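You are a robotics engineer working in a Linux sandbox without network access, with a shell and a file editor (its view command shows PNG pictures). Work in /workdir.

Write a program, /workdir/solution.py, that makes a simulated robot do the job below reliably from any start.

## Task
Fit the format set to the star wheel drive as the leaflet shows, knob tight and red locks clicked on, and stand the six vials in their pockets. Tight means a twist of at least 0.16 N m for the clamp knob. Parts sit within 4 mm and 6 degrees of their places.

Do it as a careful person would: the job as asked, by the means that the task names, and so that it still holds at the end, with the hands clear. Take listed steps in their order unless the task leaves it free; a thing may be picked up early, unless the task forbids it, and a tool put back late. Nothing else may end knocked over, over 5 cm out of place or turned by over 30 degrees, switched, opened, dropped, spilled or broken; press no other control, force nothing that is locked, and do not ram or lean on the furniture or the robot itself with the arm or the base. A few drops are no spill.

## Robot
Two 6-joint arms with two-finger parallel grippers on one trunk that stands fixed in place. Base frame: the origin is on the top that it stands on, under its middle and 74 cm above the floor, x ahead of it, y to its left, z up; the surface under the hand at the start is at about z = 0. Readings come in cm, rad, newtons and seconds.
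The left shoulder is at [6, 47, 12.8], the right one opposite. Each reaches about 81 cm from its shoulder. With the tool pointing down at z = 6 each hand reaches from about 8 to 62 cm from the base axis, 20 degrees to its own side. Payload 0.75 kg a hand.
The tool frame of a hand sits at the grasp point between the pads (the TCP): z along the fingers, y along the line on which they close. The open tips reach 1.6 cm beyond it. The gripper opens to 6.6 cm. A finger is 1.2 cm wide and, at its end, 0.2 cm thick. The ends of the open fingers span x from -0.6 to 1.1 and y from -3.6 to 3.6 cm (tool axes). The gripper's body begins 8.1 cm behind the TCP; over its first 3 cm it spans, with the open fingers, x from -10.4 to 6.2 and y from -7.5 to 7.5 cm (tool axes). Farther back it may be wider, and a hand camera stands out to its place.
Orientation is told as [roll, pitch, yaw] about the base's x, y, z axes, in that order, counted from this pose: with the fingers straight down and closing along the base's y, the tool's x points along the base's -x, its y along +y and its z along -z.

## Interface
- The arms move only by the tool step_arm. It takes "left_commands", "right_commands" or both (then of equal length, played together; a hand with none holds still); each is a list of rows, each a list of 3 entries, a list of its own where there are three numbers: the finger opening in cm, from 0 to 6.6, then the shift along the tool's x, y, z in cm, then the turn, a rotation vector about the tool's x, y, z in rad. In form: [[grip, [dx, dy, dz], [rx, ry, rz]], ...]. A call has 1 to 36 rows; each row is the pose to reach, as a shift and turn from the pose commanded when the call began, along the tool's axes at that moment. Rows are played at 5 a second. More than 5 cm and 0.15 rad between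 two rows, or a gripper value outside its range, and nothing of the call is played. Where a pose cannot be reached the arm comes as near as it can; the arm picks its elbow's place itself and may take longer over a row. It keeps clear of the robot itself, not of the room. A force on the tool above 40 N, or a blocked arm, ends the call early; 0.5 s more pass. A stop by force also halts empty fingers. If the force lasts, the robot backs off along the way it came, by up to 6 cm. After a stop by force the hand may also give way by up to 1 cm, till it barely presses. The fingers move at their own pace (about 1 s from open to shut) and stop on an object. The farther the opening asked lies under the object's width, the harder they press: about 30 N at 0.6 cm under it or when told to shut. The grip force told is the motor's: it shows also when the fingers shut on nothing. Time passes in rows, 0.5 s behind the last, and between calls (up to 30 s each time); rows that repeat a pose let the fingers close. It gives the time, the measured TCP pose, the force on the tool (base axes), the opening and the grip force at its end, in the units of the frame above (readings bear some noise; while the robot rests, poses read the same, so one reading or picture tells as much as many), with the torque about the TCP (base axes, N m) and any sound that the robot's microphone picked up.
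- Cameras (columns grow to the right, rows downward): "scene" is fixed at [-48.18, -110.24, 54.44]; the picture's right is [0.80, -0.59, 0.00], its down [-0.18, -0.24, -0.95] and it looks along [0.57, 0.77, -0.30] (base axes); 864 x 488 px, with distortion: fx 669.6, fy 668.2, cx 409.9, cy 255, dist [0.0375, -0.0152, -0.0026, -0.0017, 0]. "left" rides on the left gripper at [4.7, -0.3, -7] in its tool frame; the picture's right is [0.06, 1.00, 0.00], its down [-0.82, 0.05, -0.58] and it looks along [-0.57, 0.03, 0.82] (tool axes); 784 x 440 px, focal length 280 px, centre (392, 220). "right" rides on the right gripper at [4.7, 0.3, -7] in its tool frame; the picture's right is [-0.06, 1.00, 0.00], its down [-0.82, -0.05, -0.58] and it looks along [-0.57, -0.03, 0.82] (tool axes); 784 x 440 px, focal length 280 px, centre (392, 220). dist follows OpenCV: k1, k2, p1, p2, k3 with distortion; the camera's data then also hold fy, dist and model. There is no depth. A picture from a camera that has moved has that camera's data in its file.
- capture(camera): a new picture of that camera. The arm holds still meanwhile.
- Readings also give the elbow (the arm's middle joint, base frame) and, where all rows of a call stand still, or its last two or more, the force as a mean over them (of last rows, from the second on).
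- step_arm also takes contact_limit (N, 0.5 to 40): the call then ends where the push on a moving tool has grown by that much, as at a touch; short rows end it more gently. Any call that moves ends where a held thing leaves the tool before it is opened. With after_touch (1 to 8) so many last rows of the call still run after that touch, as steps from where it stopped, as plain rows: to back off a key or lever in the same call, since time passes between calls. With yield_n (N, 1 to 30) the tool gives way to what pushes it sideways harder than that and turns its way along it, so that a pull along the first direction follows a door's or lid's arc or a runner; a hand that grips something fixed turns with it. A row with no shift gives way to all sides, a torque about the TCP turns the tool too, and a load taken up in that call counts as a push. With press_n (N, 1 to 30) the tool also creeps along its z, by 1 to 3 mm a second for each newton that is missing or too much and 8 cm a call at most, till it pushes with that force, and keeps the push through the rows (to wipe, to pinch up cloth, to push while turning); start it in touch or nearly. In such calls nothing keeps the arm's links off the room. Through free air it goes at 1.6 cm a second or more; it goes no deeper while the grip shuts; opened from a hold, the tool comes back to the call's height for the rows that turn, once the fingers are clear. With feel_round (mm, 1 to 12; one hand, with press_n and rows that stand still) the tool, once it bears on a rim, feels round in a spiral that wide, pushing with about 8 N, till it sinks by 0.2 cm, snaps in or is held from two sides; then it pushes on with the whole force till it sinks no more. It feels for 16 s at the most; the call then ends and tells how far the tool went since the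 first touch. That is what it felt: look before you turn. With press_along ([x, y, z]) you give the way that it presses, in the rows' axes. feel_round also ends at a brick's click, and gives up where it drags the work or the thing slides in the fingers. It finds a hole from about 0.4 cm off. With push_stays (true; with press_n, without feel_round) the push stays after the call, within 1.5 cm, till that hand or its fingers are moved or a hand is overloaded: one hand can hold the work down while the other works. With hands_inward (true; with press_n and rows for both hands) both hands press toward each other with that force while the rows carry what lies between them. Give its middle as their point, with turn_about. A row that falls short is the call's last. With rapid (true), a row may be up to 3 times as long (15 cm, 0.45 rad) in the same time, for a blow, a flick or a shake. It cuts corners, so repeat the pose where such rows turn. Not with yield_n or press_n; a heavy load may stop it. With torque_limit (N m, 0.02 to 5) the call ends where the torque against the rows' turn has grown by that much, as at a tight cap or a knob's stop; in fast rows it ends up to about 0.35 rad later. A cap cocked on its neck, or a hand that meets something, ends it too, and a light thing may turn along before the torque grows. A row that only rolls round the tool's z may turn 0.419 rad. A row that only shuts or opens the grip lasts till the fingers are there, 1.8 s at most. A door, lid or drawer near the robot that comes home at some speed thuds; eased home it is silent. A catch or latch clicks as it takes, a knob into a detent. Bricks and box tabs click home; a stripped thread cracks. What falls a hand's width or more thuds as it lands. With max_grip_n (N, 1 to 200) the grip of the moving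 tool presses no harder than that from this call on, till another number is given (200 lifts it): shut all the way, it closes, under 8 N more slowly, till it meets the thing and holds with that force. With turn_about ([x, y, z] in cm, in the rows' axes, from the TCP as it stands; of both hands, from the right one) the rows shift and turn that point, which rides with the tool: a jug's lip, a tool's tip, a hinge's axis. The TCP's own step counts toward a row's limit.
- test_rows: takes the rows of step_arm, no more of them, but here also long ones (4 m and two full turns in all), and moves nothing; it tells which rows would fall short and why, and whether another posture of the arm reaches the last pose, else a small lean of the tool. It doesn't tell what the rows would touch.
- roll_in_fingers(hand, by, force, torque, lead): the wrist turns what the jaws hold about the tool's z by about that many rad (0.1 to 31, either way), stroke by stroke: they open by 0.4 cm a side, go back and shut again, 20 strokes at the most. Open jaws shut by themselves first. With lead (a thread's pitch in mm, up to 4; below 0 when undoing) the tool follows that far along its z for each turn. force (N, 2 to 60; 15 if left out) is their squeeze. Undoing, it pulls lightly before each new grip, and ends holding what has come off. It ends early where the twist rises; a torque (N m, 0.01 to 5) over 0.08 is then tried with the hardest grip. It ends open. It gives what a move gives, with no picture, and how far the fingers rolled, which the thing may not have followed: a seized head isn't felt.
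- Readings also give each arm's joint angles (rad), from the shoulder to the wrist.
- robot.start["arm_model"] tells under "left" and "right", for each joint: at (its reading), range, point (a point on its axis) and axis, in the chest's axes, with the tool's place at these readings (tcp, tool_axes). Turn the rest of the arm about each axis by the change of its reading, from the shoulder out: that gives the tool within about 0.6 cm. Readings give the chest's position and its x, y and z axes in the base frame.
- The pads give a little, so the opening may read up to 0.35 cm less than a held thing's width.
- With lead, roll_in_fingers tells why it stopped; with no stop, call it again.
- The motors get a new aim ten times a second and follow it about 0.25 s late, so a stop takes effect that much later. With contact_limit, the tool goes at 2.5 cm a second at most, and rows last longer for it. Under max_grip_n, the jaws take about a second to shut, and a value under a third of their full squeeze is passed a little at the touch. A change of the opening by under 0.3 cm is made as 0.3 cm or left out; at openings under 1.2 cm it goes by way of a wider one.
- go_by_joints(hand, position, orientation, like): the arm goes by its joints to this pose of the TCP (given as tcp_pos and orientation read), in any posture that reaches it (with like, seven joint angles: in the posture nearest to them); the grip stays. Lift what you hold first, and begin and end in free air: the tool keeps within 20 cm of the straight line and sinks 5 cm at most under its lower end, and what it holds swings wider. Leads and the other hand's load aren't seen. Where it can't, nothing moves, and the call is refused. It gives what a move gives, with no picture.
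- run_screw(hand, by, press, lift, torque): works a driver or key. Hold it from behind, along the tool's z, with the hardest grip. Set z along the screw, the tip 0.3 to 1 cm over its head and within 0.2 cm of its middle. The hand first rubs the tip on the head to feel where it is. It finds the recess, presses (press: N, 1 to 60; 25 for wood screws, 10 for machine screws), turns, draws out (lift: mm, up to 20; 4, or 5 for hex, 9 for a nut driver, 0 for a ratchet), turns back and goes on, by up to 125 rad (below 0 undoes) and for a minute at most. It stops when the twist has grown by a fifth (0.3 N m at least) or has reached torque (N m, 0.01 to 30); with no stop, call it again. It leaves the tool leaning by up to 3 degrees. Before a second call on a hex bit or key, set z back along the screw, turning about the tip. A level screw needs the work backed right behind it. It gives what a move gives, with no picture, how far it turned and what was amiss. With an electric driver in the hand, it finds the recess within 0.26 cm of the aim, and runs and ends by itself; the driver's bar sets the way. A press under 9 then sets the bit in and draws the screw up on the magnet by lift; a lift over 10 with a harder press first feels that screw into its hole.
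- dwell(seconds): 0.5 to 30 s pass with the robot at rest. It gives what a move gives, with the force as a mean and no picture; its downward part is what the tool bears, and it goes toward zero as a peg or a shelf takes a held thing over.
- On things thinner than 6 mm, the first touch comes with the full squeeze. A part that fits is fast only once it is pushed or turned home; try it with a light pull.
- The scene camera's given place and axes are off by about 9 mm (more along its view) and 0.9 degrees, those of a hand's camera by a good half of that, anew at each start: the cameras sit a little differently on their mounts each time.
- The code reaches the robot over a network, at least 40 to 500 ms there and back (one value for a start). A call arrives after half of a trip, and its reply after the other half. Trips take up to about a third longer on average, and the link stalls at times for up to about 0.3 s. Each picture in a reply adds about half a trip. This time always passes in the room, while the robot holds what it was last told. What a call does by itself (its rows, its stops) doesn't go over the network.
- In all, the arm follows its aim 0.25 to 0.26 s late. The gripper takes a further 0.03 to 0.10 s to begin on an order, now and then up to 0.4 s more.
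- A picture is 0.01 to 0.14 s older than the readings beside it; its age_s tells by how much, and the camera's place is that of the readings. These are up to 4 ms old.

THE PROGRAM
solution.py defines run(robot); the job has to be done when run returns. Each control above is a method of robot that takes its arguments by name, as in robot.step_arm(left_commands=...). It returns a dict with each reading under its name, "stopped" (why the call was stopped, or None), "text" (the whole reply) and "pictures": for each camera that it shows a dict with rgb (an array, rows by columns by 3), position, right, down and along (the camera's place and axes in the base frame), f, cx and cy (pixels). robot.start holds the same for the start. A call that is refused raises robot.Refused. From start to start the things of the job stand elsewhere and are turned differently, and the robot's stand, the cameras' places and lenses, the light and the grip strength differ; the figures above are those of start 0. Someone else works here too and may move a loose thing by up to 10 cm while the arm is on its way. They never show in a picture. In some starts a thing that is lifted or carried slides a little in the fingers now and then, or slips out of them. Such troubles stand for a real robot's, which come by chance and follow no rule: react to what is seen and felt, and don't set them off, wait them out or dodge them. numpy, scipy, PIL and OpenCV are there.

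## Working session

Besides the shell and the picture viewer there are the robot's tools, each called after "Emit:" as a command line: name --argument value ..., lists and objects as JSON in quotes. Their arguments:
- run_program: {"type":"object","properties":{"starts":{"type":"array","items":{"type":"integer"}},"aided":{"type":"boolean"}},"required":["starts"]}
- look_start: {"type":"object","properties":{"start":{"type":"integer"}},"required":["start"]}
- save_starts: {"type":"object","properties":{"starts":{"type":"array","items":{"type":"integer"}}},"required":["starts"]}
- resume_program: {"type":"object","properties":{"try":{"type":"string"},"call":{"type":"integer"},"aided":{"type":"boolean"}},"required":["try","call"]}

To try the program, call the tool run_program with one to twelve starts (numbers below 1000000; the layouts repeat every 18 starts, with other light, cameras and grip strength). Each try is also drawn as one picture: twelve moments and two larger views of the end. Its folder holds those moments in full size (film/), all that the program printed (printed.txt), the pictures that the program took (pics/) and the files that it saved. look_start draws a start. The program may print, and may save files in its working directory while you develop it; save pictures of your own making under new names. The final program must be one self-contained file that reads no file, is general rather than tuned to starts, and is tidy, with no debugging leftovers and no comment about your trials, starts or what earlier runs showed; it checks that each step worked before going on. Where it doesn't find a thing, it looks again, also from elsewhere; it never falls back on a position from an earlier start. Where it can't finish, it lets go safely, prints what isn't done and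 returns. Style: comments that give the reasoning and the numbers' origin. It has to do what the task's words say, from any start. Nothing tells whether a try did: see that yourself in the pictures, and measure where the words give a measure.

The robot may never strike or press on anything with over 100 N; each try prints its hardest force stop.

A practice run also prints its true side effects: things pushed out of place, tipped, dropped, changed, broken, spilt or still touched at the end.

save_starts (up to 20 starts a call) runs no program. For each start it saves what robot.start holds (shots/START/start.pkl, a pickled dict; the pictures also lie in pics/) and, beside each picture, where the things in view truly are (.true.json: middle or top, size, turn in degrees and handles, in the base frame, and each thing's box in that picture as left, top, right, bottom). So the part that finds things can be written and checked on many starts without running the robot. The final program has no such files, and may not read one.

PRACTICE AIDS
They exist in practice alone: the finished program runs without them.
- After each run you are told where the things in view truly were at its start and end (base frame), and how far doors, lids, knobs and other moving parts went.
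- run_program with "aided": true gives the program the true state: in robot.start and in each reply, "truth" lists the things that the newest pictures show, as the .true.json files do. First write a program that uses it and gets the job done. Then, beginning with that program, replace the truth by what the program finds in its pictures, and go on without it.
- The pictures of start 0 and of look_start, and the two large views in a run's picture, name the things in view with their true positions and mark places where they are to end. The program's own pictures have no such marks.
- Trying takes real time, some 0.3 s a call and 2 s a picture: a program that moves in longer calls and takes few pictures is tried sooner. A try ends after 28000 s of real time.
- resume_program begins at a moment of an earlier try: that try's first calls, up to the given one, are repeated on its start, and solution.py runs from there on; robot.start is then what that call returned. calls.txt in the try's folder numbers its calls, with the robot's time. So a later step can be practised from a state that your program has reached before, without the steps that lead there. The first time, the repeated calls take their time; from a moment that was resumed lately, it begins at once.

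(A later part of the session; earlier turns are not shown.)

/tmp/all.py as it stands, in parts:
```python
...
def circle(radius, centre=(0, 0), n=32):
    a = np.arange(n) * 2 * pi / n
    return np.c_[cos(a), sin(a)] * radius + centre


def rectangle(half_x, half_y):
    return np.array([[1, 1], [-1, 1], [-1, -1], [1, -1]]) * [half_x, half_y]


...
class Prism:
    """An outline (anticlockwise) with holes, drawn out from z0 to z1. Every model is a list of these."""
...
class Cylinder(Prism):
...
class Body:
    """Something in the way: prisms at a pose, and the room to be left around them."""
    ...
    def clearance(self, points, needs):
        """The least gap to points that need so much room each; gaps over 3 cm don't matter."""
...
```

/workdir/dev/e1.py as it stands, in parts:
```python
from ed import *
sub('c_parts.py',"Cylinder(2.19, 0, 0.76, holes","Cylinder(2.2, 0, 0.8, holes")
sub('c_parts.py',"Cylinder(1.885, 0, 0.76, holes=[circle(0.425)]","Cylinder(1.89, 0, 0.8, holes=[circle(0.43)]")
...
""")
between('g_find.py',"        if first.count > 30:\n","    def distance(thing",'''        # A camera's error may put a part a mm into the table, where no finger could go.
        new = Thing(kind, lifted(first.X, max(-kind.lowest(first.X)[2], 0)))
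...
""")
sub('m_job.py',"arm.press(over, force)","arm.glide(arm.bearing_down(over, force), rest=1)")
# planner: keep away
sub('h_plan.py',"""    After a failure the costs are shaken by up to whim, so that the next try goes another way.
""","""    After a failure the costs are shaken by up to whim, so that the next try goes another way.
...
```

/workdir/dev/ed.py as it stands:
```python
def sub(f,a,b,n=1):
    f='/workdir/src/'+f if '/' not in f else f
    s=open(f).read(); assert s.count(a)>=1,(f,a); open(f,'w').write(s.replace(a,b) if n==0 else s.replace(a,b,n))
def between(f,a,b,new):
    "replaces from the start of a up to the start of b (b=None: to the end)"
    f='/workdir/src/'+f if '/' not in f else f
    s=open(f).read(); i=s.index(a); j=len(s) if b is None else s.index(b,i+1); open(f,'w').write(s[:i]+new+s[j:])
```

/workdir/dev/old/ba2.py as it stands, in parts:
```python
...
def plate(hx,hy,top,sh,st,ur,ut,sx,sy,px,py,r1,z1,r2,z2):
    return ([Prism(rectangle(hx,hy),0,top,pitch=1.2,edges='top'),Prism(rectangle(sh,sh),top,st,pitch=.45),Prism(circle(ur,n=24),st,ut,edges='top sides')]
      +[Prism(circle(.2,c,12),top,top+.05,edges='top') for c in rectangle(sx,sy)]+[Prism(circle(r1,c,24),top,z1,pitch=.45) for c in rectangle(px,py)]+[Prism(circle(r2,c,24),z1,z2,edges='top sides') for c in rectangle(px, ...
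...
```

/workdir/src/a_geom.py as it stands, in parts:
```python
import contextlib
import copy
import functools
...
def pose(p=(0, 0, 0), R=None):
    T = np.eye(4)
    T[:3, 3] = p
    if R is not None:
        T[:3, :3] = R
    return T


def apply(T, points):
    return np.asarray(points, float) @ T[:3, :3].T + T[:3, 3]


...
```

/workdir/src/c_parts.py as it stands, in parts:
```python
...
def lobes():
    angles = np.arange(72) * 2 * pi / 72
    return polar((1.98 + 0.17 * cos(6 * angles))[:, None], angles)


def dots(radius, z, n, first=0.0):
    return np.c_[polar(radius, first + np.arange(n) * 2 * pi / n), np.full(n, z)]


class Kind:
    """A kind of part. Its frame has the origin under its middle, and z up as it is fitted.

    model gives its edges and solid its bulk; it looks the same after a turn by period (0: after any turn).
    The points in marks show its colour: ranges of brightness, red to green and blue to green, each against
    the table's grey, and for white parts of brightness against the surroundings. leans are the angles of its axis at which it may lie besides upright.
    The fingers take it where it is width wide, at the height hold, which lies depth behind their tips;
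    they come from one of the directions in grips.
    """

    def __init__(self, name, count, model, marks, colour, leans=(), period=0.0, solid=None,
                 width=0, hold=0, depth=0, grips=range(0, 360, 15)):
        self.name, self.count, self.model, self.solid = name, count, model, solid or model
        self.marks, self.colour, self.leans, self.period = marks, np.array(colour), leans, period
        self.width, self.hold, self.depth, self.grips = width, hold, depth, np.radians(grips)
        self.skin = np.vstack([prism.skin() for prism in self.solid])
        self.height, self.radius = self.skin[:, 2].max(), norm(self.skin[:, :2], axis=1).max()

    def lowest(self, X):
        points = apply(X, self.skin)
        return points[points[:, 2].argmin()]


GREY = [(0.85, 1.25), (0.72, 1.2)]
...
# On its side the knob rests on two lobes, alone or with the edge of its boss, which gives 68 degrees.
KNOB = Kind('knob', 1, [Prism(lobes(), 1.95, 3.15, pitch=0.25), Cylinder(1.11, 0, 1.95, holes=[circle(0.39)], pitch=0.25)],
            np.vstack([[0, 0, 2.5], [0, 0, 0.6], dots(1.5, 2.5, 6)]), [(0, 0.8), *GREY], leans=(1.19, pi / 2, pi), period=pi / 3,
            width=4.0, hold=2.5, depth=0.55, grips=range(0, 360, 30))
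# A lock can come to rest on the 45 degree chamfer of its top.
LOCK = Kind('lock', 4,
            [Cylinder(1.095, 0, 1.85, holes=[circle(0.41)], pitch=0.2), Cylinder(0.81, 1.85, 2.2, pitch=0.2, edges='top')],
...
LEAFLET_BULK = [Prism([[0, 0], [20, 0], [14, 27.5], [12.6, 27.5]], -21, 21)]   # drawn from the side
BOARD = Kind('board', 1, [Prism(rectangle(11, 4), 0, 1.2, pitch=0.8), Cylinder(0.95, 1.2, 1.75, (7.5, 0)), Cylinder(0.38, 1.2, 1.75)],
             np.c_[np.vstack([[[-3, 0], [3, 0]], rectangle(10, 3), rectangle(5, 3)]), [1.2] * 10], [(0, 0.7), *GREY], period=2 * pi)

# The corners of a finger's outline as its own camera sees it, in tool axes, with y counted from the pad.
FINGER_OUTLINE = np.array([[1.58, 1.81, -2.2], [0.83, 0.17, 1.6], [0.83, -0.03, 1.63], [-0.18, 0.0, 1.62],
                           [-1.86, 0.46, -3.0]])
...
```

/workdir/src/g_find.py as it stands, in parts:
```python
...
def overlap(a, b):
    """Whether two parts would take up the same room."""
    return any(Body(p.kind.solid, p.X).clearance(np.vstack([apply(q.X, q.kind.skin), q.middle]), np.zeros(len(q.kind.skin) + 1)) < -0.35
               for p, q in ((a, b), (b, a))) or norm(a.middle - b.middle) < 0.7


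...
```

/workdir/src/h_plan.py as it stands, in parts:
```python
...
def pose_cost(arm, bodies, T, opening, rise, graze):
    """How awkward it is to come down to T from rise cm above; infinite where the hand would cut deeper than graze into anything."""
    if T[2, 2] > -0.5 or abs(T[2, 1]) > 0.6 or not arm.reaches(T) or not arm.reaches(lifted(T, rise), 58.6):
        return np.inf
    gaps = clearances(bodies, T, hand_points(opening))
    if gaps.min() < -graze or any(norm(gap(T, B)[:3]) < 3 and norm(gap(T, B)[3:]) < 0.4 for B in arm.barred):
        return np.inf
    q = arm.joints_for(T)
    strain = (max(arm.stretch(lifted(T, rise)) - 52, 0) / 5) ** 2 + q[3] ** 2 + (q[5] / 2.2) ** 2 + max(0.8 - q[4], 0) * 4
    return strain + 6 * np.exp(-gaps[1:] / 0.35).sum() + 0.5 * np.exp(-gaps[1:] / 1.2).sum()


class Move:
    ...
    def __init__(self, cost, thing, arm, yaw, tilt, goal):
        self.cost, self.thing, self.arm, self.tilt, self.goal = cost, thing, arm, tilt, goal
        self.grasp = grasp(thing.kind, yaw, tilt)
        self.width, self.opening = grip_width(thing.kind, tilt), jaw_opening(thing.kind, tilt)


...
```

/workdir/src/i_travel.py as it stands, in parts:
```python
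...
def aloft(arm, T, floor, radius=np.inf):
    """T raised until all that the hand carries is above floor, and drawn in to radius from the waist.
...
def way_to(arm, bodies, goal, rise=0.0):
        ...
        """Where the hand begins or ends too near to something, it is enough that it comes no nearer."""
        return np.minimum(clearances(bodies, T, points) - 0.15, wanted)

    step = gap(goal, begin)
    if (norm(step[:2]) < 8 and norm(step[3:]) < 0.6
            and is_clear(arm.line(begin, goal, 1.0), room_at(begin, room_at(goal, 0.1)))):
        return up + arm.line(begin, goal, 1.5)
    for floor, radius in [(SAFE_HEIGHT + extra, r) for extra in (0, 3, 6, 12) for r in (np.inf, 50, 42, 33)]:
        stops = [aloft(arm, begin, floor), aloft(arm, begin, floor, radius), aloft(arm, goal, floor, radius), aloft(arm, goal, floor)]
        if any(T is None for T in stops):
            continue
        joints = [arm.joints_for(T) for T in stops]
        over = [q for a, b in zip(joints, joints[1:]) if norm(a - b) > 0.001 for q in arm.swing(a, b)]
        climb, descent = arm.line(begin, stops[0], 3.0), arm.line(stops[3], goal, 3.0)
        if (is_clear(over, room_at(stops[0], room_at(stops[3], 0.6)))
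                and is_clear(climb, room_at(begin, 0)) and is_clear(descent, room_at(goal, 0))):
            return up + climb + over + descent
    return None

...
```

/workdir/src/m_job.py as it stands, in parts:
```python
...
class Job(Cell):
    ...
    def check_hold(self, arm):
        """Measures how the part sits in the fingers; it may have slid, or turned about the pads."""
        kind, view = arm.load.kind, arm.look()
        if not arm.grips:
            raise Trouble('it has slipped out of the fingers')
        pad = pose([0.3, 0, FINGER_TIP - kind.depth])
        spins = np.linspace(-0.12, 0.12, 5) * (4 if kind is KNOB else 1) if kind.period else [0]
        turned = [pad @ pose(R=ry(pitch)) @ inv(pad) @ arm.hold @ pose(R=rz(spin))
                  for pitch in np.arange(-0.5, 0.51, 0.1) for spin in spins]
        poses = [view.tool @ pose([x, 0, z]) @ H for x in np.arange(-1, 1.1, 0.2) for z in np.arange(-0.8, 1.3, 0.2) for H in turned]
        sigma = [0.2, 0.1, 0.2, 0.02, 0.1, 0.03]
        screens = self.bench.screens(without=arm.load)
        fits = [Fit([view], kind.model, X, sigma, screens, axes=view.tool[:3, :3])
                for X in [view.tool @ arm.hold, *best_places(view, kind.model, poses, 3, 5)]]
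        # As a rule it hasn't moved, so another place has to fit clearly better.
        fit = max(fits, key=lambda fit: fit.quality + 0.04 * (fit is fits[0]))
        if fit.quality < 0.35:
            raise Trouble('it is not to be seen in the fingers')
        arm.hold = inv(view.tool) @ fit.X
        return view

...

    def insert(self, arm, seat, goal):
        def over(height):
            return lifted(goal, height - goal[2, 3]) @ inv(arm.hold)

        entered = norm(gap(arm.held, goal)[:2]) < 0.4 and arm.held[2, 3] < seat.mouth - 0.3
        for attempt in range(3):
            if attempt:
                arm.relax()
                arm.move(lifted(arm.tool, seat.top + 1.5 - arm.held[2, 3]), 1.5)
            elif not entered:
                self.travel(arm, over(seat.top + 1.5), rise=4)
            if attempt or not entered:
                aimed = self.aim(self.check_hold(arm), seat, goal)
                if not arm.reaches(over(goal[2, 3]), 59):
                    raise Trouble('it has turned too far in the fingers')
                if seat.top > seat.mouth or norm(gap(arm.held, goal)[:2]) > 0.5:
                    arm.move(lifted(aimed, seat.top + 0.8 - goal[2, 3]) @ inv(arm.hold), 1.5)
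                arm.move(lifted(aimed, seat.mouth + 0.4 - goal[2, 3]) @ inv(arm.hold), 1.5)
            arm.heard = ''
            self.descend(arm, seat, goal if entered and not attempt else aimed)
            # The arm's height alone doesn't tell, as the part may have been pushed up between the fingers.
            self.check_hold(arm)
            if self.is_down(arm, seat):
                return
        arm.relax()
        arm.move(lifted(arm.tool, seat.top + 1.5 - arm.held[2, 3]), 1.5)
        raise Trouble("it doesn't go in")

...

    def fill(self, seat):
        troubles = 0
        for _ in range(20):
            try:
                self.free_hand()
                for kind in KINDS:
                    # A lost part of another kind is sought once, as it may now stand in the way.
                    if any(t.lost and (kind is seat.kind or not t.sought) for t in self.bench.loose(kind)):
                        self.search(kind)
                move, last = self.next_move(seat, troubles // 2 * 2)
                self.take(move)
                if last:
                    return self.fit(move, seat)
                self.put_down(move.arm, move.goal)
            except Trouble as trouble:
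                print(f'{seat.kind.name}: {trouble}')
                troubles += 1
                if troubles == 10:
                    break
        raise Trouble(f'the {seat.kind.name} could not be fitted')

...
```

```bash
cd /workdir/dev && grep -n "tilt" x_job.py; python3 - <<'E'
from ed import *
sub('a_geom.py','import contextlib\n','''"""Fits the format set to the star wheel drive, in the leaflet's order.

The hand cameras first calibrate both arms on the drive's plate. Then each part is found by fitting a
model of its edges to their pictures, taken, measured in the fingers, lowered into its seat and looked
at once more. A step that fails raises Trouble, upon which the part is sought and fitted anew.
"""

import contextlib
''')
between('c_parts.py','    The points in marks show its colour','    The fingers take it where','''    The points in marks show its colour: ranges of brightness, red to green and blue to green, each against
    the table's grey, and for white parts of brightness against the surroundings.
    leans are the angles of its axis at which it may lie besides upright.
''')
sub('c_parts.py','''KNOB = Kind('knob', 1, [Prism(lobes(), 1.95, 3.15, pitch=0.25), Cylinder(1.11, 0, 1.95, holes=[circle(0.39)], pitch=0.25)],
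            np.vstack([[0, 0, 2.5], [0, 0, 0.6], dots(1.5, 2.5, 6)]), [(0, 0.8), *GREY], leans=(1.19, pi / 2, pi), period=pi / 3,
''','''KNOB = Kind('knob', 1,
            [Prism(lobes(), 1.95, 3.15, pitch=0.25), Cylinder(1.11, 0, 1.95, holes=[circle(0.39)], pitch=0.25)],
            np.vstack([[0, 0, 2.5], [0, 0, 0.6], dots(1.5, 2.5, 6)]), [(0, 0.8), *GREY],
            leans=(1.19, pi / 2, pi), period=pi / 3,
''')
sub('c_parts.py','''BOARD = Kind('board', 1, [Prism(rectangle(11, 4), 0, 1.2, pitch=0.8), Cylinder(0.95, 1.2, 1.75, (7.5, 0)), Cylinder(0.38, 1.2, 1.75)],
             np.c_[np.vstack([[[-3, 0], [3, 0]], rectangle(10, 3), rectangle(5, 3)]), [1.2] * 10], [(0, 0.7), *GREY], period=2 * pi)
''','''BOARD = Kind('board', 1,
             [Prism(rectangle(11, 4), 0, 1.2, pitch=0.8), Cylinder(0.95, 1.2, 1.75, (7.5, 0)), Cylinder(0.38, 1.2, 1.75)],
             np.c_[np.vstack([[[-3, 0], [3, 0]], rectangle(10, 3), rectangle(5, 3)]), [1.2] * 10],
             [(0, 0.7), *GREY], period=2 * pi)
''')
sub('g_find.py','''    return any(Body(p.kind.solid, p.X).clearance(np.vstack([apply(q.X, q.kind.skin), q.middle]), np.zeros(len(q.kind.skin) + 1)) < -0.35
               for p, q in ((a, b), (b, a))) or norm(a.middle - b.middle) < 0.7
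''','''    def cuts_into(p, q):
        points = np.vstack([apply(p.X, p.kind.skin), p.middle])
        return Body(q.kind.solid, q.X).clearance(points, np.zeros(len(points))) < -0.35

    return cuts_into(a, b) or cuts_into(b, a) or norm(a.middle - b.middle) < 0.7
''')
sub('h_plan.py','''    """How awkward it is to come down to T from rise cm above; infinite where the hand would cut deeper than graze into anything."""
''','''    """How awkward it is to come down to T from rise cm above.

    It is infinite where the arm can't, or where the hand would cut deeper than graze into anything.
    """
''')
sub('h_plan.py','self.cost, self.thing, self.arm, self.tilt, self.goal = cost, thing, arm, tilt, goal','self.cost, self.thing, self.arm, self.goal = cost, thing, arm, goal')
sub('i_travel.py','''        stops = [aloft(arm, begin, floor), aloft(arm, begin, floor, radius), aloft(arm, goal, floor, radius), aloft(arm, goal, floor)]
''','''        stops = [aloft(arm, begin, floor), aloft(arm, begin, floor, radius),
                 aloft(arm, goal, floor, radius), aloft(arm, goal, floor)]
''')
sub('m_job.py','''        poses = [view.tool @ pose([x, 0, z]) @ H for x in np.arange(-1, 1.1, 0.2) for z in np.arange(-0.8, 1.3, 0.2) for H in turned]
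''','''        poses = [view.tool @ pose([x, 0, z]) @ H
                 for x in np.arange(-1, 1.1, 0.2) for z in np.arange(-0.8, 1.3, 0.2) for H in turned]
''')
sub('m_job.py','''    def insert(self, arm, seat, goal):
''','''    def insert(self, arm, seat, goal):
        """Brings the held part down into its seat. Where it stays up, it is lifted, measured and aimed anew."""
''')
sub('m_job.py','''    def fill(self, seat):
''','''    def fill(self, seat):
        """Fits a part into the seat, by way of as many stopovers and new tries as it takes, within reason."""
''')
sub('m_job.py','''    except Trouble as trouble:
        print(f'giving up: {trouble}')
''','''    except (Trouble, robot.Refused, ValueError) as trouble:
        print(f'giving up: {trouble}')
''')
E
tail -c 200 ../src/g_find.py | od -c | tail -3; for f in ../src/*.py; do printf "%s " $f; tail -c 3 $f | od -c | head -1; done
```

```text
31:    finally: print(' take c%d p%d %s %s tilt %.0f cost %.0f at %s to %s seen %s' % (n, ROBOT.caps, m.thing.kind.name[:5], m.arm.name[0], m.tilt * 57.3, m.cost, V(X[:3, 3]), V(m.goal[:3, 3]), V(gap(m.thing.X, X) * MM)), 'down', V(gap(m.arm.tool, m.thing.X @ m.grasp)[:3] * 10), 'open', m.arm.opening)
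0000260   e   w   s   ,       b   e   n   c   h   ,       t   h   i   n
0000300   g   ,       2   5   )   )  \n
0000310
../src/a_geom.py 0000000  \n  \n  \n
../src/b_shape.py 0000000  \n  \n  \n
../src/c_parts.py 0000000  \n  \n  \n
../src/d_vision.py 0000000  \n  \n  \n
../src/e_arm.py 0000000  \n  \n  \n
../src/f_calib.py 0000000  \n  \n  \n
../src/g_bench.py 0000000  \n  \n  \n
../src/g_find.py 0000000   )   )  \n
../src/h_plan.py 0000000  \n  \n  \n
../src/i_travel.py 0000000  \n  \n  \n
../src/j_cell.py 0000000  \n  \n  \n
../src/m_job.py 0000000   (   )  \n
```

```bash
cd /workdir && printf '\n\n' >> src/g_find.py && sed -i 's/m\.tilt \* 57\.3/np.arccos(-m.grasp[2, 2]) * 57.3/' dev/x_job.py && cat > dev/final.sh <<'E'
#!/bin/bash
# the final build: no tracing
cd /workdir; cat src/[a-y]_*.py > solution.py; python3 -m py_compile solution.py && md5sum solution.py
E
chmod +x dev/final.sh && dev/final.sh && wc solution.py && grep -n -i -E "start [0-9]|trial|debug|TODO|run [0-9]|open\(|pickle|truth" solution.py; python3 -c "
for n in (100,102,104,105,106,107,113,115,116,120): print(n,n%18,end='; ')"
```

```text
dc6baf399e5bbdb8aa7ab1e047b16723  solution.py
 1986 13246 98828 solution.py
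100 10; 102 12; 104 14; 105 15; 106 16; 107 17; 113 5; 115 7; 116 8; 120 12; 
```

Emit:
run_program --starts '[100,101,102,103,104,105,106,107,108,109]' --aided false

```text
start 100: the program ran to its end; ended at 1064 s after 596 calls; force stops 0; side effects: none; picture: runs/026_start100/film.png
truly, at the start (base frame, cm): bronze thrust ring middle [21.0, 42.1, 0.4], turned -12.0 degrees; thick steel washer middle [30.5, 53.4, 0.4], turned -69.0 degrees; star wheel middle [26.6, 26.9, 1.1], turned -138.0 degrees; star wheel middle [47.2, 28.5, 1.1], turned -110.0 degrees; curved guide middle [38.6, -32.5, 0.7], turned 105.0 degrees; curved guide middle [36.0, -16.9, 0.7], turned -86.0 degrees; test vial middle [25.0, -41.2, 3.9], turned 3.0 degrees; test vial middle [24.1, -3.6, 3.9], turned -26.0 degrees; test vial middle [17.1, -7.6, 3.9], turned -27.0 degrees; test vial middle [50.6, -20.5, 3.9], turned -54.0 degrees; test vial middle [65.0, -27.0, 3.9], turned 7.0 degrees; test vial middle [18.6, -18.9, 3.9], turned 21.0 degrees; clamp knob middle [35.7, 8.6, 2.8], turned -149.0 degrees; quick lock middle [48.8, -4.5, 1.1], turned -45.0 degrees; quick lock middle [22.4, 1.7, 1.1], turned -92.0 degrees; quick lock middle [50.0, 13.1, 1.1], turned -50.0 degrees
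truly, at the end (base frame, cm): thick steel washer middle [38.0, 6.0, 6.8], turned -81.0 degrees; star wheel middle [38.0, 6.0, 5.3], turned -90.0 degrees; star wheel middle [38.0, 6.0, 3.1], turned -91.0 degrees; curved guide middle [38.0, -1.6, 3.5], turned -90.0 degrees; curved guide middle [38.0, 13.6, 3.5], turned 90.0 degrees; test vial middle [33.5, 10.5, 5.1], turned 68.0 degrees; test vial middle [42.6, 10.6, 5.1], turned -53.0 degrees; test vial middle [38.0, 12.4, 5.1], turned -15.0 degrees; test vial middle [42.5, 1.5, 5.1], turned -27.0 degrees; test vial middle [33.6, 1.6, 5.1], turned 20.0 degrees; test vial middle [38.0, -0.3, 5.1], turned 21.0 degrees; clamp knob middle [38.0, 6.0, 8.9], turned -171.0 degrees; quick lock middle [43.8, -1.4, 5.3], turned -8.0 degrees; quick lock middle [32.2, 13.4, 5.3], turned -67.0 degrees; quick lock middle [43.8, 13.4, 5.3], turned 25.0 degrees; quick lock middle [32.2, -1.4, 5.3], turned -34.0 degrees
the format set is fitted

start 101: the program ran to its end; ended at 1068 s after 575 calls; force stops 0; side effects: none; picture: runs/026_start101/film.png
truly, at the start (base frame, cm): bronze thrust ring middle [43.3, 41.7, 0.4], turned -95.0 degrees; thick steel washer middle [24.3, 34.4, 0.4], turned 69.0 degrees; star wheel middle [28.2, 17.4, 1.1], turned 0.0 degrees; star wheel middle [47.2, 18.5, 1.1], turned -110.0 degrees; curved guide middle [30.2, -32.6, 0.7], turned -170.0 degrees; curved guide middle [56.0, -47.2, 0.7], turned -153.0 degrees; test vial middle [57.3, -33.0, 3.9], turned 87.0 degrees; test vial middle [19.4, -27.8, 3.9], turned -109.0 degrees; test vial middle [49.0, -10.3, 3.9], turned -108.0 degrees; test vial middle [39.9, -34.3, 3.9], turned -82.0 degrees; test vial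 middle [35.8, -48.0, 3.9], turned -91.0 degrees; test vial middle [19.4, -47.9, 3.9], turned 81.0 degrees; clamp knob middle [17.8, 16.2, 1.6], turned 100.0 degrees; quick lock middle [15.0, 6.8, 1.1], turned -130.0 degrees; quick lock middle [23.9, -16.5, 1.1], turned 165.0 degrees; quick lock middle [23.4, -8.6, 1.1], turned -77.0 degrees
truly, at the end (base frame, cm): thick steel washer middle [38.1, -4.0, 6.8], turned -38.0 degrees; star wheel middle [38.0, -4.0, 5.3], turned -91.0 degrees; star wheel middle [38.0, -4.0, 3.1], turned 180.0 degrees; curved guide middle [38.0, 3.7, 3.5], turned 90.0 degrees; curved guide middle [38.1, -11.6, 3.5], turned -90.0 degrees; test vial middle [38.1, -10.3, 5.1], turned 147.0 degrees; test vial middle [38.0, 2.5, 5.1], turned -3.0 degrees; test vial middle [33.4, 0.7, 5.1], turned 33.0 degrees; test vial middle [42.6, -8.6, 5.1], turned 2.0 degrees; test vial middle [33.6, -8.4, 5.1], turned -71.0 degrees; clamp knob middle [38.0, -4.0, 8.9], turned 72.0 degrees; quick lock middle [32.2, 3.4, 5.3], turned -145.0 degrees; quick lock middle [32.2, -11.4, 5.3], turned 159.0 degrees; quick lock middle [43.8, 3.4, 5.3], turned -54.0 degrees; quick lock middle [43.8, -11.4, 5.3], turned -114.0 degrees; hub board middle [42.5, 32.5, 0.9], turned -90.0 degrees
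lock: it is not where it was
the format set is fitted

start 102: the program ran to its end; ended at 1232 s after 566 calls; force stops 0; side effects: none; picture: runs/026_start102/film.png
truly, at the start (base frame, cm): bronze thrust ring middle [35.5, 44.7, 0.4], turned -103.0 degrees; thick steel washer middle [17.4, 2.7, 0.4], turned -172.0 degrees; star wheel middle [22.2, 22.6, 1.1], turned 10.0 degrees; star wheel middle [47.2, 18.5, 1.1], turned -110.0 degrees; curved guide middle [39.4, -22.3, 0.7], turned -96.0 degrees; curved guide middle [38.8, -33.8, 0.7], turned -76.0 degrees; test vial middle [52.7, -44.5, 3.9], turned -56.0 degrees; test vial middle [38.0, -43.3, 3.9], turned -137.0 degrees; test vial middle [14.4, -8.0, 3.9], turned -18.0 degrees; test vial middle [64.3, -32.7, 3.9], turned -36.0 degrees; test vial middle [20.1, -39.8, 3.9], turned -61.0 degrees; test vial middle [51.2, -14.5, 3.9], turned -142.0 degrees; clamp knob middle [30.0, 35.8, 1.8], turned -123.0 degrees; quick lock middle [26.3, 10.4, 1.1], turned -104.0 degrees; quick lock middle [23.8, -16.0, 1.1], turned 164.0 degrees; quick lock middle [55.7, -31.4, 1.1], turned 168.0 degrees
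truly, at the end (base frame, cm): thick steel washer middle [38.0, -4.0, 6.8], turned -131.0 degrees; star wheel middle [38.0, -4.0, 5.3], turned 90.0 degrees; star wheel middle [38.0, -4.0, 3.1], turned -180.0 degrees; curved guide middle [38.0, 3.6, 3.5], turned 90.0 degrees; curved guide middle [38.1, -11.6, 3.5], turned -90.0 degrees; test vial middle [42.6, -8.4, 5.1], turned 31.0 degrees; test vial middle [38.0, -10.3, 5.1], turned -106.0 degrees; test vial middle [38.0, 2.4, 5.1], turned 32.0 degrees; test vial middle [33.6, -8.4, 5.1], turned -20.0 degrees; test vial middle [33.4, 0.5, 5.1], turned 57.0 degrees; test vial middle [42.6, 0.7, 5.1], turned -138.0 degrees; clamp knob middle [38.0, -4.0, 8.9], turned -116.0 degrees; quick lock middle [43.8, 3.4, 5.3], turned -98.0 degrees; quick lock middle [32.2, -11.4, 5.3], turned -54.0 degrees; quick lock middle [43.8, -11.4, 5.3], turned 120.0 degrees; quick lock middle [32.2, 3.4, 5.3], turned -169.0 degrees
the format set is fitted

start 103: the program ran to its end; ended at 1124 s after 581 calls; force stops 0; side effects: none; picture: runs/026_start103/film.png
truly, at the start (base frame, cm): bronze thrust ring middle [64.1, 24.9, 0.4], turned 139.0 degrees; thick steel washer middle [17.6, 23.6, 0.4], turned -83.0 degrees; star wheel middle [30.5, 18.5, 1.1], turned -78.0 degrees; star wheel middle [47.2, 18.5, 1.1], turned -110.0 degrees; curved guide middle [10.9, -12.2, 0.7], turned -18.0 degrees; curved guide middle [40.8, -30.8, 0.7], turned -85.0 degrees; test vial middle [42.5, -38.3, 3.9], turned 111.0 degrees; test vial middle [42.8, -21.4, 3.9], turned -87.0 degrees; test vial middle [30.7, -51.0, 3.9], turned 161.0 degrees; test vial middle [42.2, -44.9, 3.9], turned 0.0 degrees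; test vial middle [20.1, -36.4, 3.9], turned 24.0 degrees; test vial middle [43.9, -51.1, 3.9], turned -79.0 degrees; clamp knob middle [50.0, 37.2, 2.8], turned -16.0 degrees; quick lock middle [51.1, 1.6, 1.1], turned 178.0 degrees; quick lock middle [20.9, 2.8, 1.1], turned 30.0 degrees; quick lock middle [14.7, 14.9, 1.1], turned 70.0 degrees
truly, at the end (base frame, cm): thick steel washer middle [38.0, -3.9, 6.8], turned -172.0 degrees; star wheel middle [38.0, -4.0, 5.3], turned 1.0 degrees; star wheel middle [38.0, -4.0, 3.1], turned -179.0 degrees; curved guide middle [38.0, 3.7, 3.5], turned 90.0 degrees; curved guide middle [37.9, -11.6, 3.5], turned -90.0 degrees; test vial middle [33.3, 0.5, 5.1], turned -157.0 degrees; test vial middle [42.4, 0.6, 5.1], turned -121.0 degrees; test vial middle [42.4, -8.4, 5.1], turned -109.0 degrees; test vial middle [38.1, -10.3, 5.1], turned 88.0 degrees; test vial middle [37.8, 2.4, 5.1], turned 131.0 degrees; test vial middle [33.5, -8.5, 5.1], turned -47.0 degrees; clamp knob middle [38.0, -4.0, 8.9], turned -53.0 degrees; quick lock middle [32.2, -11.4, 5.3], turned 157.0 degrees; quick lock middle [43.8, 3.4, 5.3], turned 41.0 degrees; quick lock middle [32.2, 3.4, 5.3], turned 84.0 degrees; quick lock middle [43.8, -11.4, 5.3], turned 80.0 degrees
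star wheel: it is no longer under the hand
the format set is fitted

start 104: the program ran to its end; ended at 806 s after 284 calls; force stops 0; side effects: none; picture: runs/026_start104/film.png
truly, at the start (base frame, cm): bronze thrust ring middle [40.5, 47.8, 0.4], turned 21.0 degrees; thick steel washer middle [32.0, 47.5, 0.4], turned -53.0 degrees; star wheel middle [14.7, 15.6, 1.1], turned -102.0 degrees; star wheel middle [42.2, 23.5, 1.1], turned -110.0 degrees; curved guide middle [36.3, -17.6, 0.7], turned -91.0 degrees; curved guide middle [33.0, -25.2, 0.7], turned -90.0 degrees; test vial middle [37.1, -46.2, 3.9], turned 68.0 degrees; test vial middle [58.3, -39.1, 3.9], turned 23.0 degrees; test vial middle [47.6, -25.4, 3.9], turned -154.0 degrees; test vial middle [23.3, -32.0, 3.9], turned 134.0 degrees; test vial middle [43.8, -32.9, 3.9], turned 24.0 degrees; test vial middle [60.2, -31.4, 3.9], turned 28.0 degrees; clamp knob middle [21.0, 35.3, 1.6], turned 162.0 degrees; quick lock middle [45.9, 11.1, 1.1], turned -146.0 degrees; quick lock middle [1.9, -7.3, 1.1], turned -64.0 degrees; quick lock middle [2.7, -25.7, 1.1], turned -143.0 degrees
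truly, at the end (base frame, cm): thick steel washer middle [33.0, 1.0, 6.8], turned -38.0 degrees; star wheel middle [33.0, 1.0, 5.3], turned -90.0 degrees; star wheel middle [33.0, 1.0, 3.1], turned -90.0 degrees; curved guide middle [36.3, -17.6, 0.7], turned -91.0 degrees; curved guide middle [33.0, -25.2, 0.7], turned -90.0 degrees; test vial middle [37.1, -46.2, 3.9], turned 68.0 degrees; test vial middle [58.3, -39.1, 3.9], turned 23.0 degrees; test vial middle [47.6, -25.4, 3.9], turned -154.0 degrees; test vial middle [23.3, -32.0, 3.9], turned 134.0 degrees; test vial middle [43.8, -32.9, 3.9], turned 24.0 degrees; test vial middle [60.2, -31.4, 3.9], turned 28.0 degrees; clamp knob middle [12.9, 31.4, 1.6], turned 161.0 degrees; quick lock middle [26.5, 25.5, 1.1], turned -33.0 degrees; quick lock middle [1.9, -7.3, 1.1], turned -64.0 degrees; quick lock middle [2.7, -25.7, 1.1], turned -143.0 degrees; quick lock middle [16.2, -5.9, 1.1], turned -63.0 degrees
knob: it is not where it was
knob: it is not where it was
knob: it is not where it was
knob: it is not where it was
knob: it is not where it was
knob: it is not where it was
knob: it is not where it was
knob: it is not where it was
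knob: it is no longer under the hand
knob: it is not to be found
giving up: the knob could not be fitted
not done: knob, guide, guide, lock, lock, lock, lock, vial, vial, vial, vial, vial, vial

start 105: the program ran to its end; ended at 1086 s after 582 calls; force stops 0; side effects: none; picture: runs/026_start105/film.png
truly, at the start (base frame, cm): bronze thrust ring middle [43.2, 44.0, 1.4], turned -164.0 degrees; thick steel washer middle [32.4, -2.5, 1.6], turned -4.0 degrees; star wheel middle [24.5, 25.3, 1.1], turned 88.0 degrees; star wheel middle [41.5, 25.7, 1.1], turned -112.0 degrees; curved guide middle [27.8, -14.8, 0.7], turned -98.0 degrees; curved guide middle [36.3, -28.9, 0.7], turned -70.0 degrees; test vial middle [46.1, -17.7, 3.9], turned -73.0 degrees; test vial middle [20.6, -34.9, 3.9], turned -168.0 degrees; test vial middle [40.0, -39.2, 3.9], turned -11.0 degrees; test vial middle [17.0, -23.8, 3.9], turned 136.0 degrees; test vial middle [56.4, -27.6, 3.9], turned -160.0 degrees; test vial middle [49.9, -37.5, 3.9], turned -26.0 degrees; clamp knob middle [19.8, 38.8, 1.6], turned 100.0 degrees; quick lock middle [12.6, -9.4, 1.1], turned 70.0 degrees; quick lock middle [13.9, 25.6, 1.1], turned -27.0 degrees; quick lock middle [14.3, -0.3, 1.1], turned -169.0 degrees
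truly, at the end (base frame, cm): thick steel washer middle [33.0, 1.0, 6.8], turned -4.0 degrees; star wheel middle [33.0, 1.1, 5.3], turned 90.0 degrees; star wheel middle [33.0, 1.1, 3.1], turned -180.0 degrees; curved guide middle [33.0, 8.7, 3.5], turned 90.0 degrees; curved guide middle [32.9, -6.6, 3.5], turned -90.0 degrees; test vial middle [37.6, 5.7, 5.1], turned -89.0 degrees; test vial middle [28.5, 5.6, 5.1], turned -108.0 degrees; test vial middle [33.1, -5.3, 5.1], turned 19.0 degrees; test vial middle [33.0, 7.5, 5.1], turned 169.0 degrees; test vial middle [28.6, -3.4, 5.1], turned -144.0 degrees; test vial middle [37.6, -3.5, 5.1], turned 53.0 degrees; clamp knob middle [33.0, 1.0, 8.9], turned 13.0 degrees; quick lock middle [27.2, -6.4, 5.3], turned 69.0 degrees; quick lock middle [38.8, 8.4, 5.3], turned 33.0 degrees; quick lock middle [27.2, 8.4, 5.3], turned 159.0 degrees; quick lock middle [38.8, -6.4, 5.3], turned -112.0 degrees
the format set is fitted

start 106: the program ran to its end; ended at 1087 s after 549 calls; force stops 0; side effects: none; picture: runs/026_start106/film.png
truly, at the start (base frame, cm): bronze thrust ring middle [48.3, 44.1, 0.4], turned 26.0 degrees; thick steel washer middle [58.3, 37.9, 0.4], turned 39.0 degrees; star wheel middle [17.3, 24.5, 1.1], turned -80.0 degrees; star wheel middle [45.1, 19.6, 1.1], turned -179.0 degrees; curved guide middle [29.5, -43.0, 0.7], turned -99.0 degrees; curved guide middle [40.1, -32.2, 0.7], turned -82.0 degrees; test vial middle [63.6, -30.5, 3.9], turned -114.0 degrees; test vial middle [37.4, -51.1, 3.9], turned -109.0 degrees; test vial middle [59.1, -49.9, 3.9], turned 36.0 degrees; test vial middle [18.2, -19.2, 3.9], turned 23.0 degrees; test vial middle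 [52.4, -53.5, 3.9], turned 173.0 degrees; test vial middle [44.4, -44.6, 3.9], turned 178.0 degrees; clamp knob middle [34.2, 20.8, 1.6], turned -89.0 degrees; quick lock middle [11.6, -1.2, 1.1], turned 126.0 degrees; quick lock middle [14.5, -14.2, 1.1], turned -18.0 degrees; quick lock middle [24.0, -20.1, 1.1], turned 120.0 degrees
truly, at the end (base frame, cm): thick steel washer middle [38.1, -4.0, 6.8], turned -37.0 degrees; star wheel middle [38.0, -4.0, 5.3], turned 1.0 degrees; star wheel middle [38.0, -4.0, 3.1], turned -179.0 degrees; curved guide middle [38.0, -11.6, 3.5], turned -90.0 degrees; curved guide middle [38.0, 3.7, 3.5], turned 90.0 degrees; test vial middle [33.6, -8.5, 5.1], turned -129.0 degrees; test vial middle [38.2, -10.3, 5.1], turned -43.0 degrees; test vial middle [42.5, 0.6, 5.1], turned 62.0 degrees; test vial middle [37.9, 2.6, 5.1], turned 111.0 degrees; test vial middle [42.6, -8.4, 5.1], turned -82.0 degrees; test vial middle [33.3, 0.6, 5.1], turned -37.0 degrees; clamp knob middle [38.0, -4.0, 8.9], turned -113.0 degrees; quick lock middle [43.8, -11.4, 5.3], turned 81.0 degrees; quick lock middle [32.2, -11.4, 5.3], turned -67.0 degrees; quick lock middle [32.2, 3.4, 5.3], turned 23.0 degrees; quick lock middle [43.8, 3.4, 5.3], turned 81.0 degrees
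the format set is fitted

start 107: the program ran to its end; ended at 1167 s after 596 calls; force stops 0; side effects: none; picture: runs/026_start107/film.png
truly, at the start (base frame, cm): bronze thrust ring middle [39.2, -0.5, 1.6], turned -162.0 degrees; thick steel washer middle [34.3, 44.0, 0.4], turned 145.0 degrees; star wheel middle [30.5, 18.5, 1.1], turned -78.0 degrees; star wheel middle [47.2, 18.5, 1.1], turned -110.0 degrees; curved guide middle [22.5, -42.9, 0.7], turned -9.0 degrees; curved guide middle [43.9, -28.6, 0.7], turned -88.0 degrees; test vial middle [46.1, -18.4, 3.9], turned -127.0 degrees; test vial middle [22.3, -13.9, 3.9], turned 127.0 degrees; test vial middle [32.5, -42.1, 3.9], turned -37.0 degrees; test vial middle [40.3, -19.3, 3.9], turned -126.0 degrees; test vial middle [47.1, -48.7, 3.9], turned 35.0 degrees; test vial middle [40.4, -42.8, 3.9], turned 48.0 degrees; clamp knob middle [44.9, 38.7, 1.6], turned 16.0 degrees; quick lock middle [8.5, 7.7, 1.1], turned 165.0 degrees; quick lock middle [24.2, -20.7, 1.1], turned -33.0 degrees; quick lock middle [51.4, -6.8, 1.1], turned -168.0 degrees
truly, at the end (base frame, cm): thick steel washer middle [38.0, -3.9, 6.8], turned 174.0 degrees; star wheel middle [38.0, -4.0, 5.3], turned 0.0 degrees; star wheel middle [38.0, -4.0, 3.1], turned -90.0 degrees; curved guide middle [38.0, 3.6, 3.5], turned 89.0 degrees; curved guide middle [38.0, -11.6, 3.5], turned -90.0 degrees; test vial middle [42.4, 0.6, 5.1], turned -102.0 degrees; test vial middle [37.9, 2.4, 5.1], turned 146.0 degrees; test vial middle [33.6, -8.4, 5.1], turned -42.0 degrees; test vial middle [33.4, 0.6, 5.1], turned -17.0 degrees; test vial middle [38.1, -10.5, 5.1], turned 88.0 degrees; test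 vial middle [42.7, -8.4, 5.1], turned 145.0 degrees; clamp knob middle [38.0, -4.0, 8.9], turned 53.0 degrees; quick lock middle [43.8, -11.4, 5.3], turned 120.0 degrees; quick lock middle [32.2, -11.4, 5.3], turned -24.0 degrees; quick lock middle [32.2, 3.4, 5.3], turned -110.0 degrees; quick lock middle [43.8, 3.4, 5.3], turned -143.0 degrees
guide: it is no longer under the hand
the format set is fitted

start 108: the program ran to its end; ended at 1168 s after 544 calls; force stops 0; side effects: none; picture: runs/026_start108/film.png
truly, at the start (base frame, cm): bronze thrust ring middle [45.5, 37.9, 1.6], turned 157.0 degrees; thick steel washer middle [40.2, 45.6, 0.4], turned -43.0 degrees; star wheel middle [19.3, 20.4, 1.1], turned -88.0 degrees; star wheel middle [37.2, 18.5, 1.1], turned -110.0 degrees; curved guide middle [28.5, -22.4, 0.7], turned -82.0 degrees; curved guide middle [27.1, -30.7, 0.7], turned -88.0 degrees; test vial middle [38.6, -40.2, 3.9], turned -78.0 degrees; test vial middle [19.0, -44.8, 3.9], turned 137.0 degrees; test vial middle [41.7, -25.8, 3.9], turned 155.0 degrees; test vial middle [56.4, -30.0, 3.9], turned -14.0 degrees; test vial middle [19.9, -38.6, 3.9], turned -81.0 degrees; test vial middle [40.0, -53.4, 3.9], turned 11.0 degrees; clamp knob middle [20.1, 39.6, 1.6], turned 163.0 degrees; quick lock middle [11.4, -2.1, 1.1], turned 18.0 degrees; quick lock middle [10.8, -19.1, 1.1], turned -117.0 degrees; quick lock middle [13.6, 3.6, 1.1], turned 64.0 degrees
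truly, at the end (base frame, cm): thick steel washer middle [28.0, -4.0, 6.8], turned -53.0 degrees; star wheel middle [28.0, -4.0, 5.3], turned 180.0 degrees; star wheel middle [28.0, -4.0, 3.1], turned -90.0 degrees; curved guide middle [28.0, -11.6, 3.5], turned -89.0 degrees; curved guide middle [28.0, 3.7, 3.5], turned 90.0 degrees; test vial middle [32.5, 0.7, 5.1], turned -35.0 degrees; test vial middle [28.2, -10.5, 5.1], turned 4.0 degrees; test vial middle [32.7, -8.5, 5.1], turned 169.0 degrees; test vial middle [23.2, -8.6, 5.1], turned -47.0 degrees; test vial middle [27.9, 2.6, 5.1], turned -17.0 degrees; test vial middle [23.3, 0.6, 5.1], turned 146.0 degrees; clamp knob middle [28.0, -4.0, 8.9], turned -112.0 degrees; quick lock middle [33.8, -11.4, 5.3], turned 22.0 degrees; quick lock middle [22.2, 3.4, 5.3], turned -91.0 degrees; quick lock middle [33.8, 3.4, 5.3], turned 57.0 degrees; quick lock middle [22.2, -11.4, 5.3], turned -109.0 degrees
star wheel: it is not where it was
knob: it is no longer under the hand
the format set is fitted

start 109: the program ran to its end; ended at 1078 s after 584 calls; force stops 0; side effects: none; picture: runs/026_start109/film.png
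truly, at the start (base frame, cm): bronze thrust ring middle [63.6, 28.9, 0.4], turned 94.0 degrees; thick steel washer middle [47.1, 44.5, 0.4], turned 158.0 degrees; star wheel middle [26.9, 17.6, 1.1], turned -158.0 degrees; star wheel middle [47.2, 18.5, 1.1], turned -110.0 degrees; curved guide middle [27.1, -19.7, 0.7], turned -90.0 degrees; curved guide middle [39.5, -34.4, 0.7], turned -86.0 degrees; test vial middle [65.2, -30.4, 3.9], turned -154.0 degrees; test vial middle [59.3, -38.3, 3.9], turned 85.0 degrees; test vial middle [37.3, -45.3, 3.9], turned -163.0 degrees; test vial middle [21.8, -38.2, 3.9], turned 14.0 degrees; test vial middle [50.6, -18.4, 3.9], turned 26.0 degrees; test vial middle [55.0, -30.4, 3.9], turned -153.0 degrees; clamp knob middle [38.8, 41.3, 1.6], turned -146.0 degrees; quick lock middle [51.2, 0.0, 1.1], turned -66.0 degrees; quick lock middle [32.0, -26.8, 1.1], turned 33.0 degrees; quick lock middle [40.8, -22.1, 1.1], turned -96.0 degrees
truly, at the end (base frame, cm): thick steel washer middle [38.1, -4.0, 6.8], turned 156.0 degrees; star wheel middle [38.0, -4.0, 5.3], turned -90.0 degrees; star wheel middle [38.0, -4.0, 3.1], turned -90.0 degrees; curved guide middle [38.0, -11.6, 3.5], turned -90.0 degrees; curved guide middle [38.1, 3.6, 3.5], turned 90.0 degrees; test vial middle [33.3, -8.6, 5.1], turned -157.0 degrees; test vial middle [42.5, -8.4, 5.1], turned -172.0 degrees; test vial middle [33.6, 0.7, 5.1], turned -38.0 degrees; test vial middle [38.1, 2.5, 5.1], turned 133.0 degrees; test vial middle [42.7, 0.5, 5.1], turned 33.0 degrees; test vial middle [38.1, -10.4, 5.1], turned -77.0 degrees; clamp knob middle [38.0, -4.0, 8.9], turned -177.0 degrees; quick lock middle [43.8, 3.4, 5.3], turned -52.0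 degrees; quick lock middle [32.2, 3.4, 5.3], turned -84.0 degrees; quick lock middle [32.2, -11.4, 5.3], turned 34.0 degrees; quick lock middle [43.8, -11.4, 5.3], turned -82.0 degrees
star wheel: the left arm was held up (stopped in row 6 (left hand): the held thing left the tool; the commanded pose is now the measured one)
the format set is fitted
```

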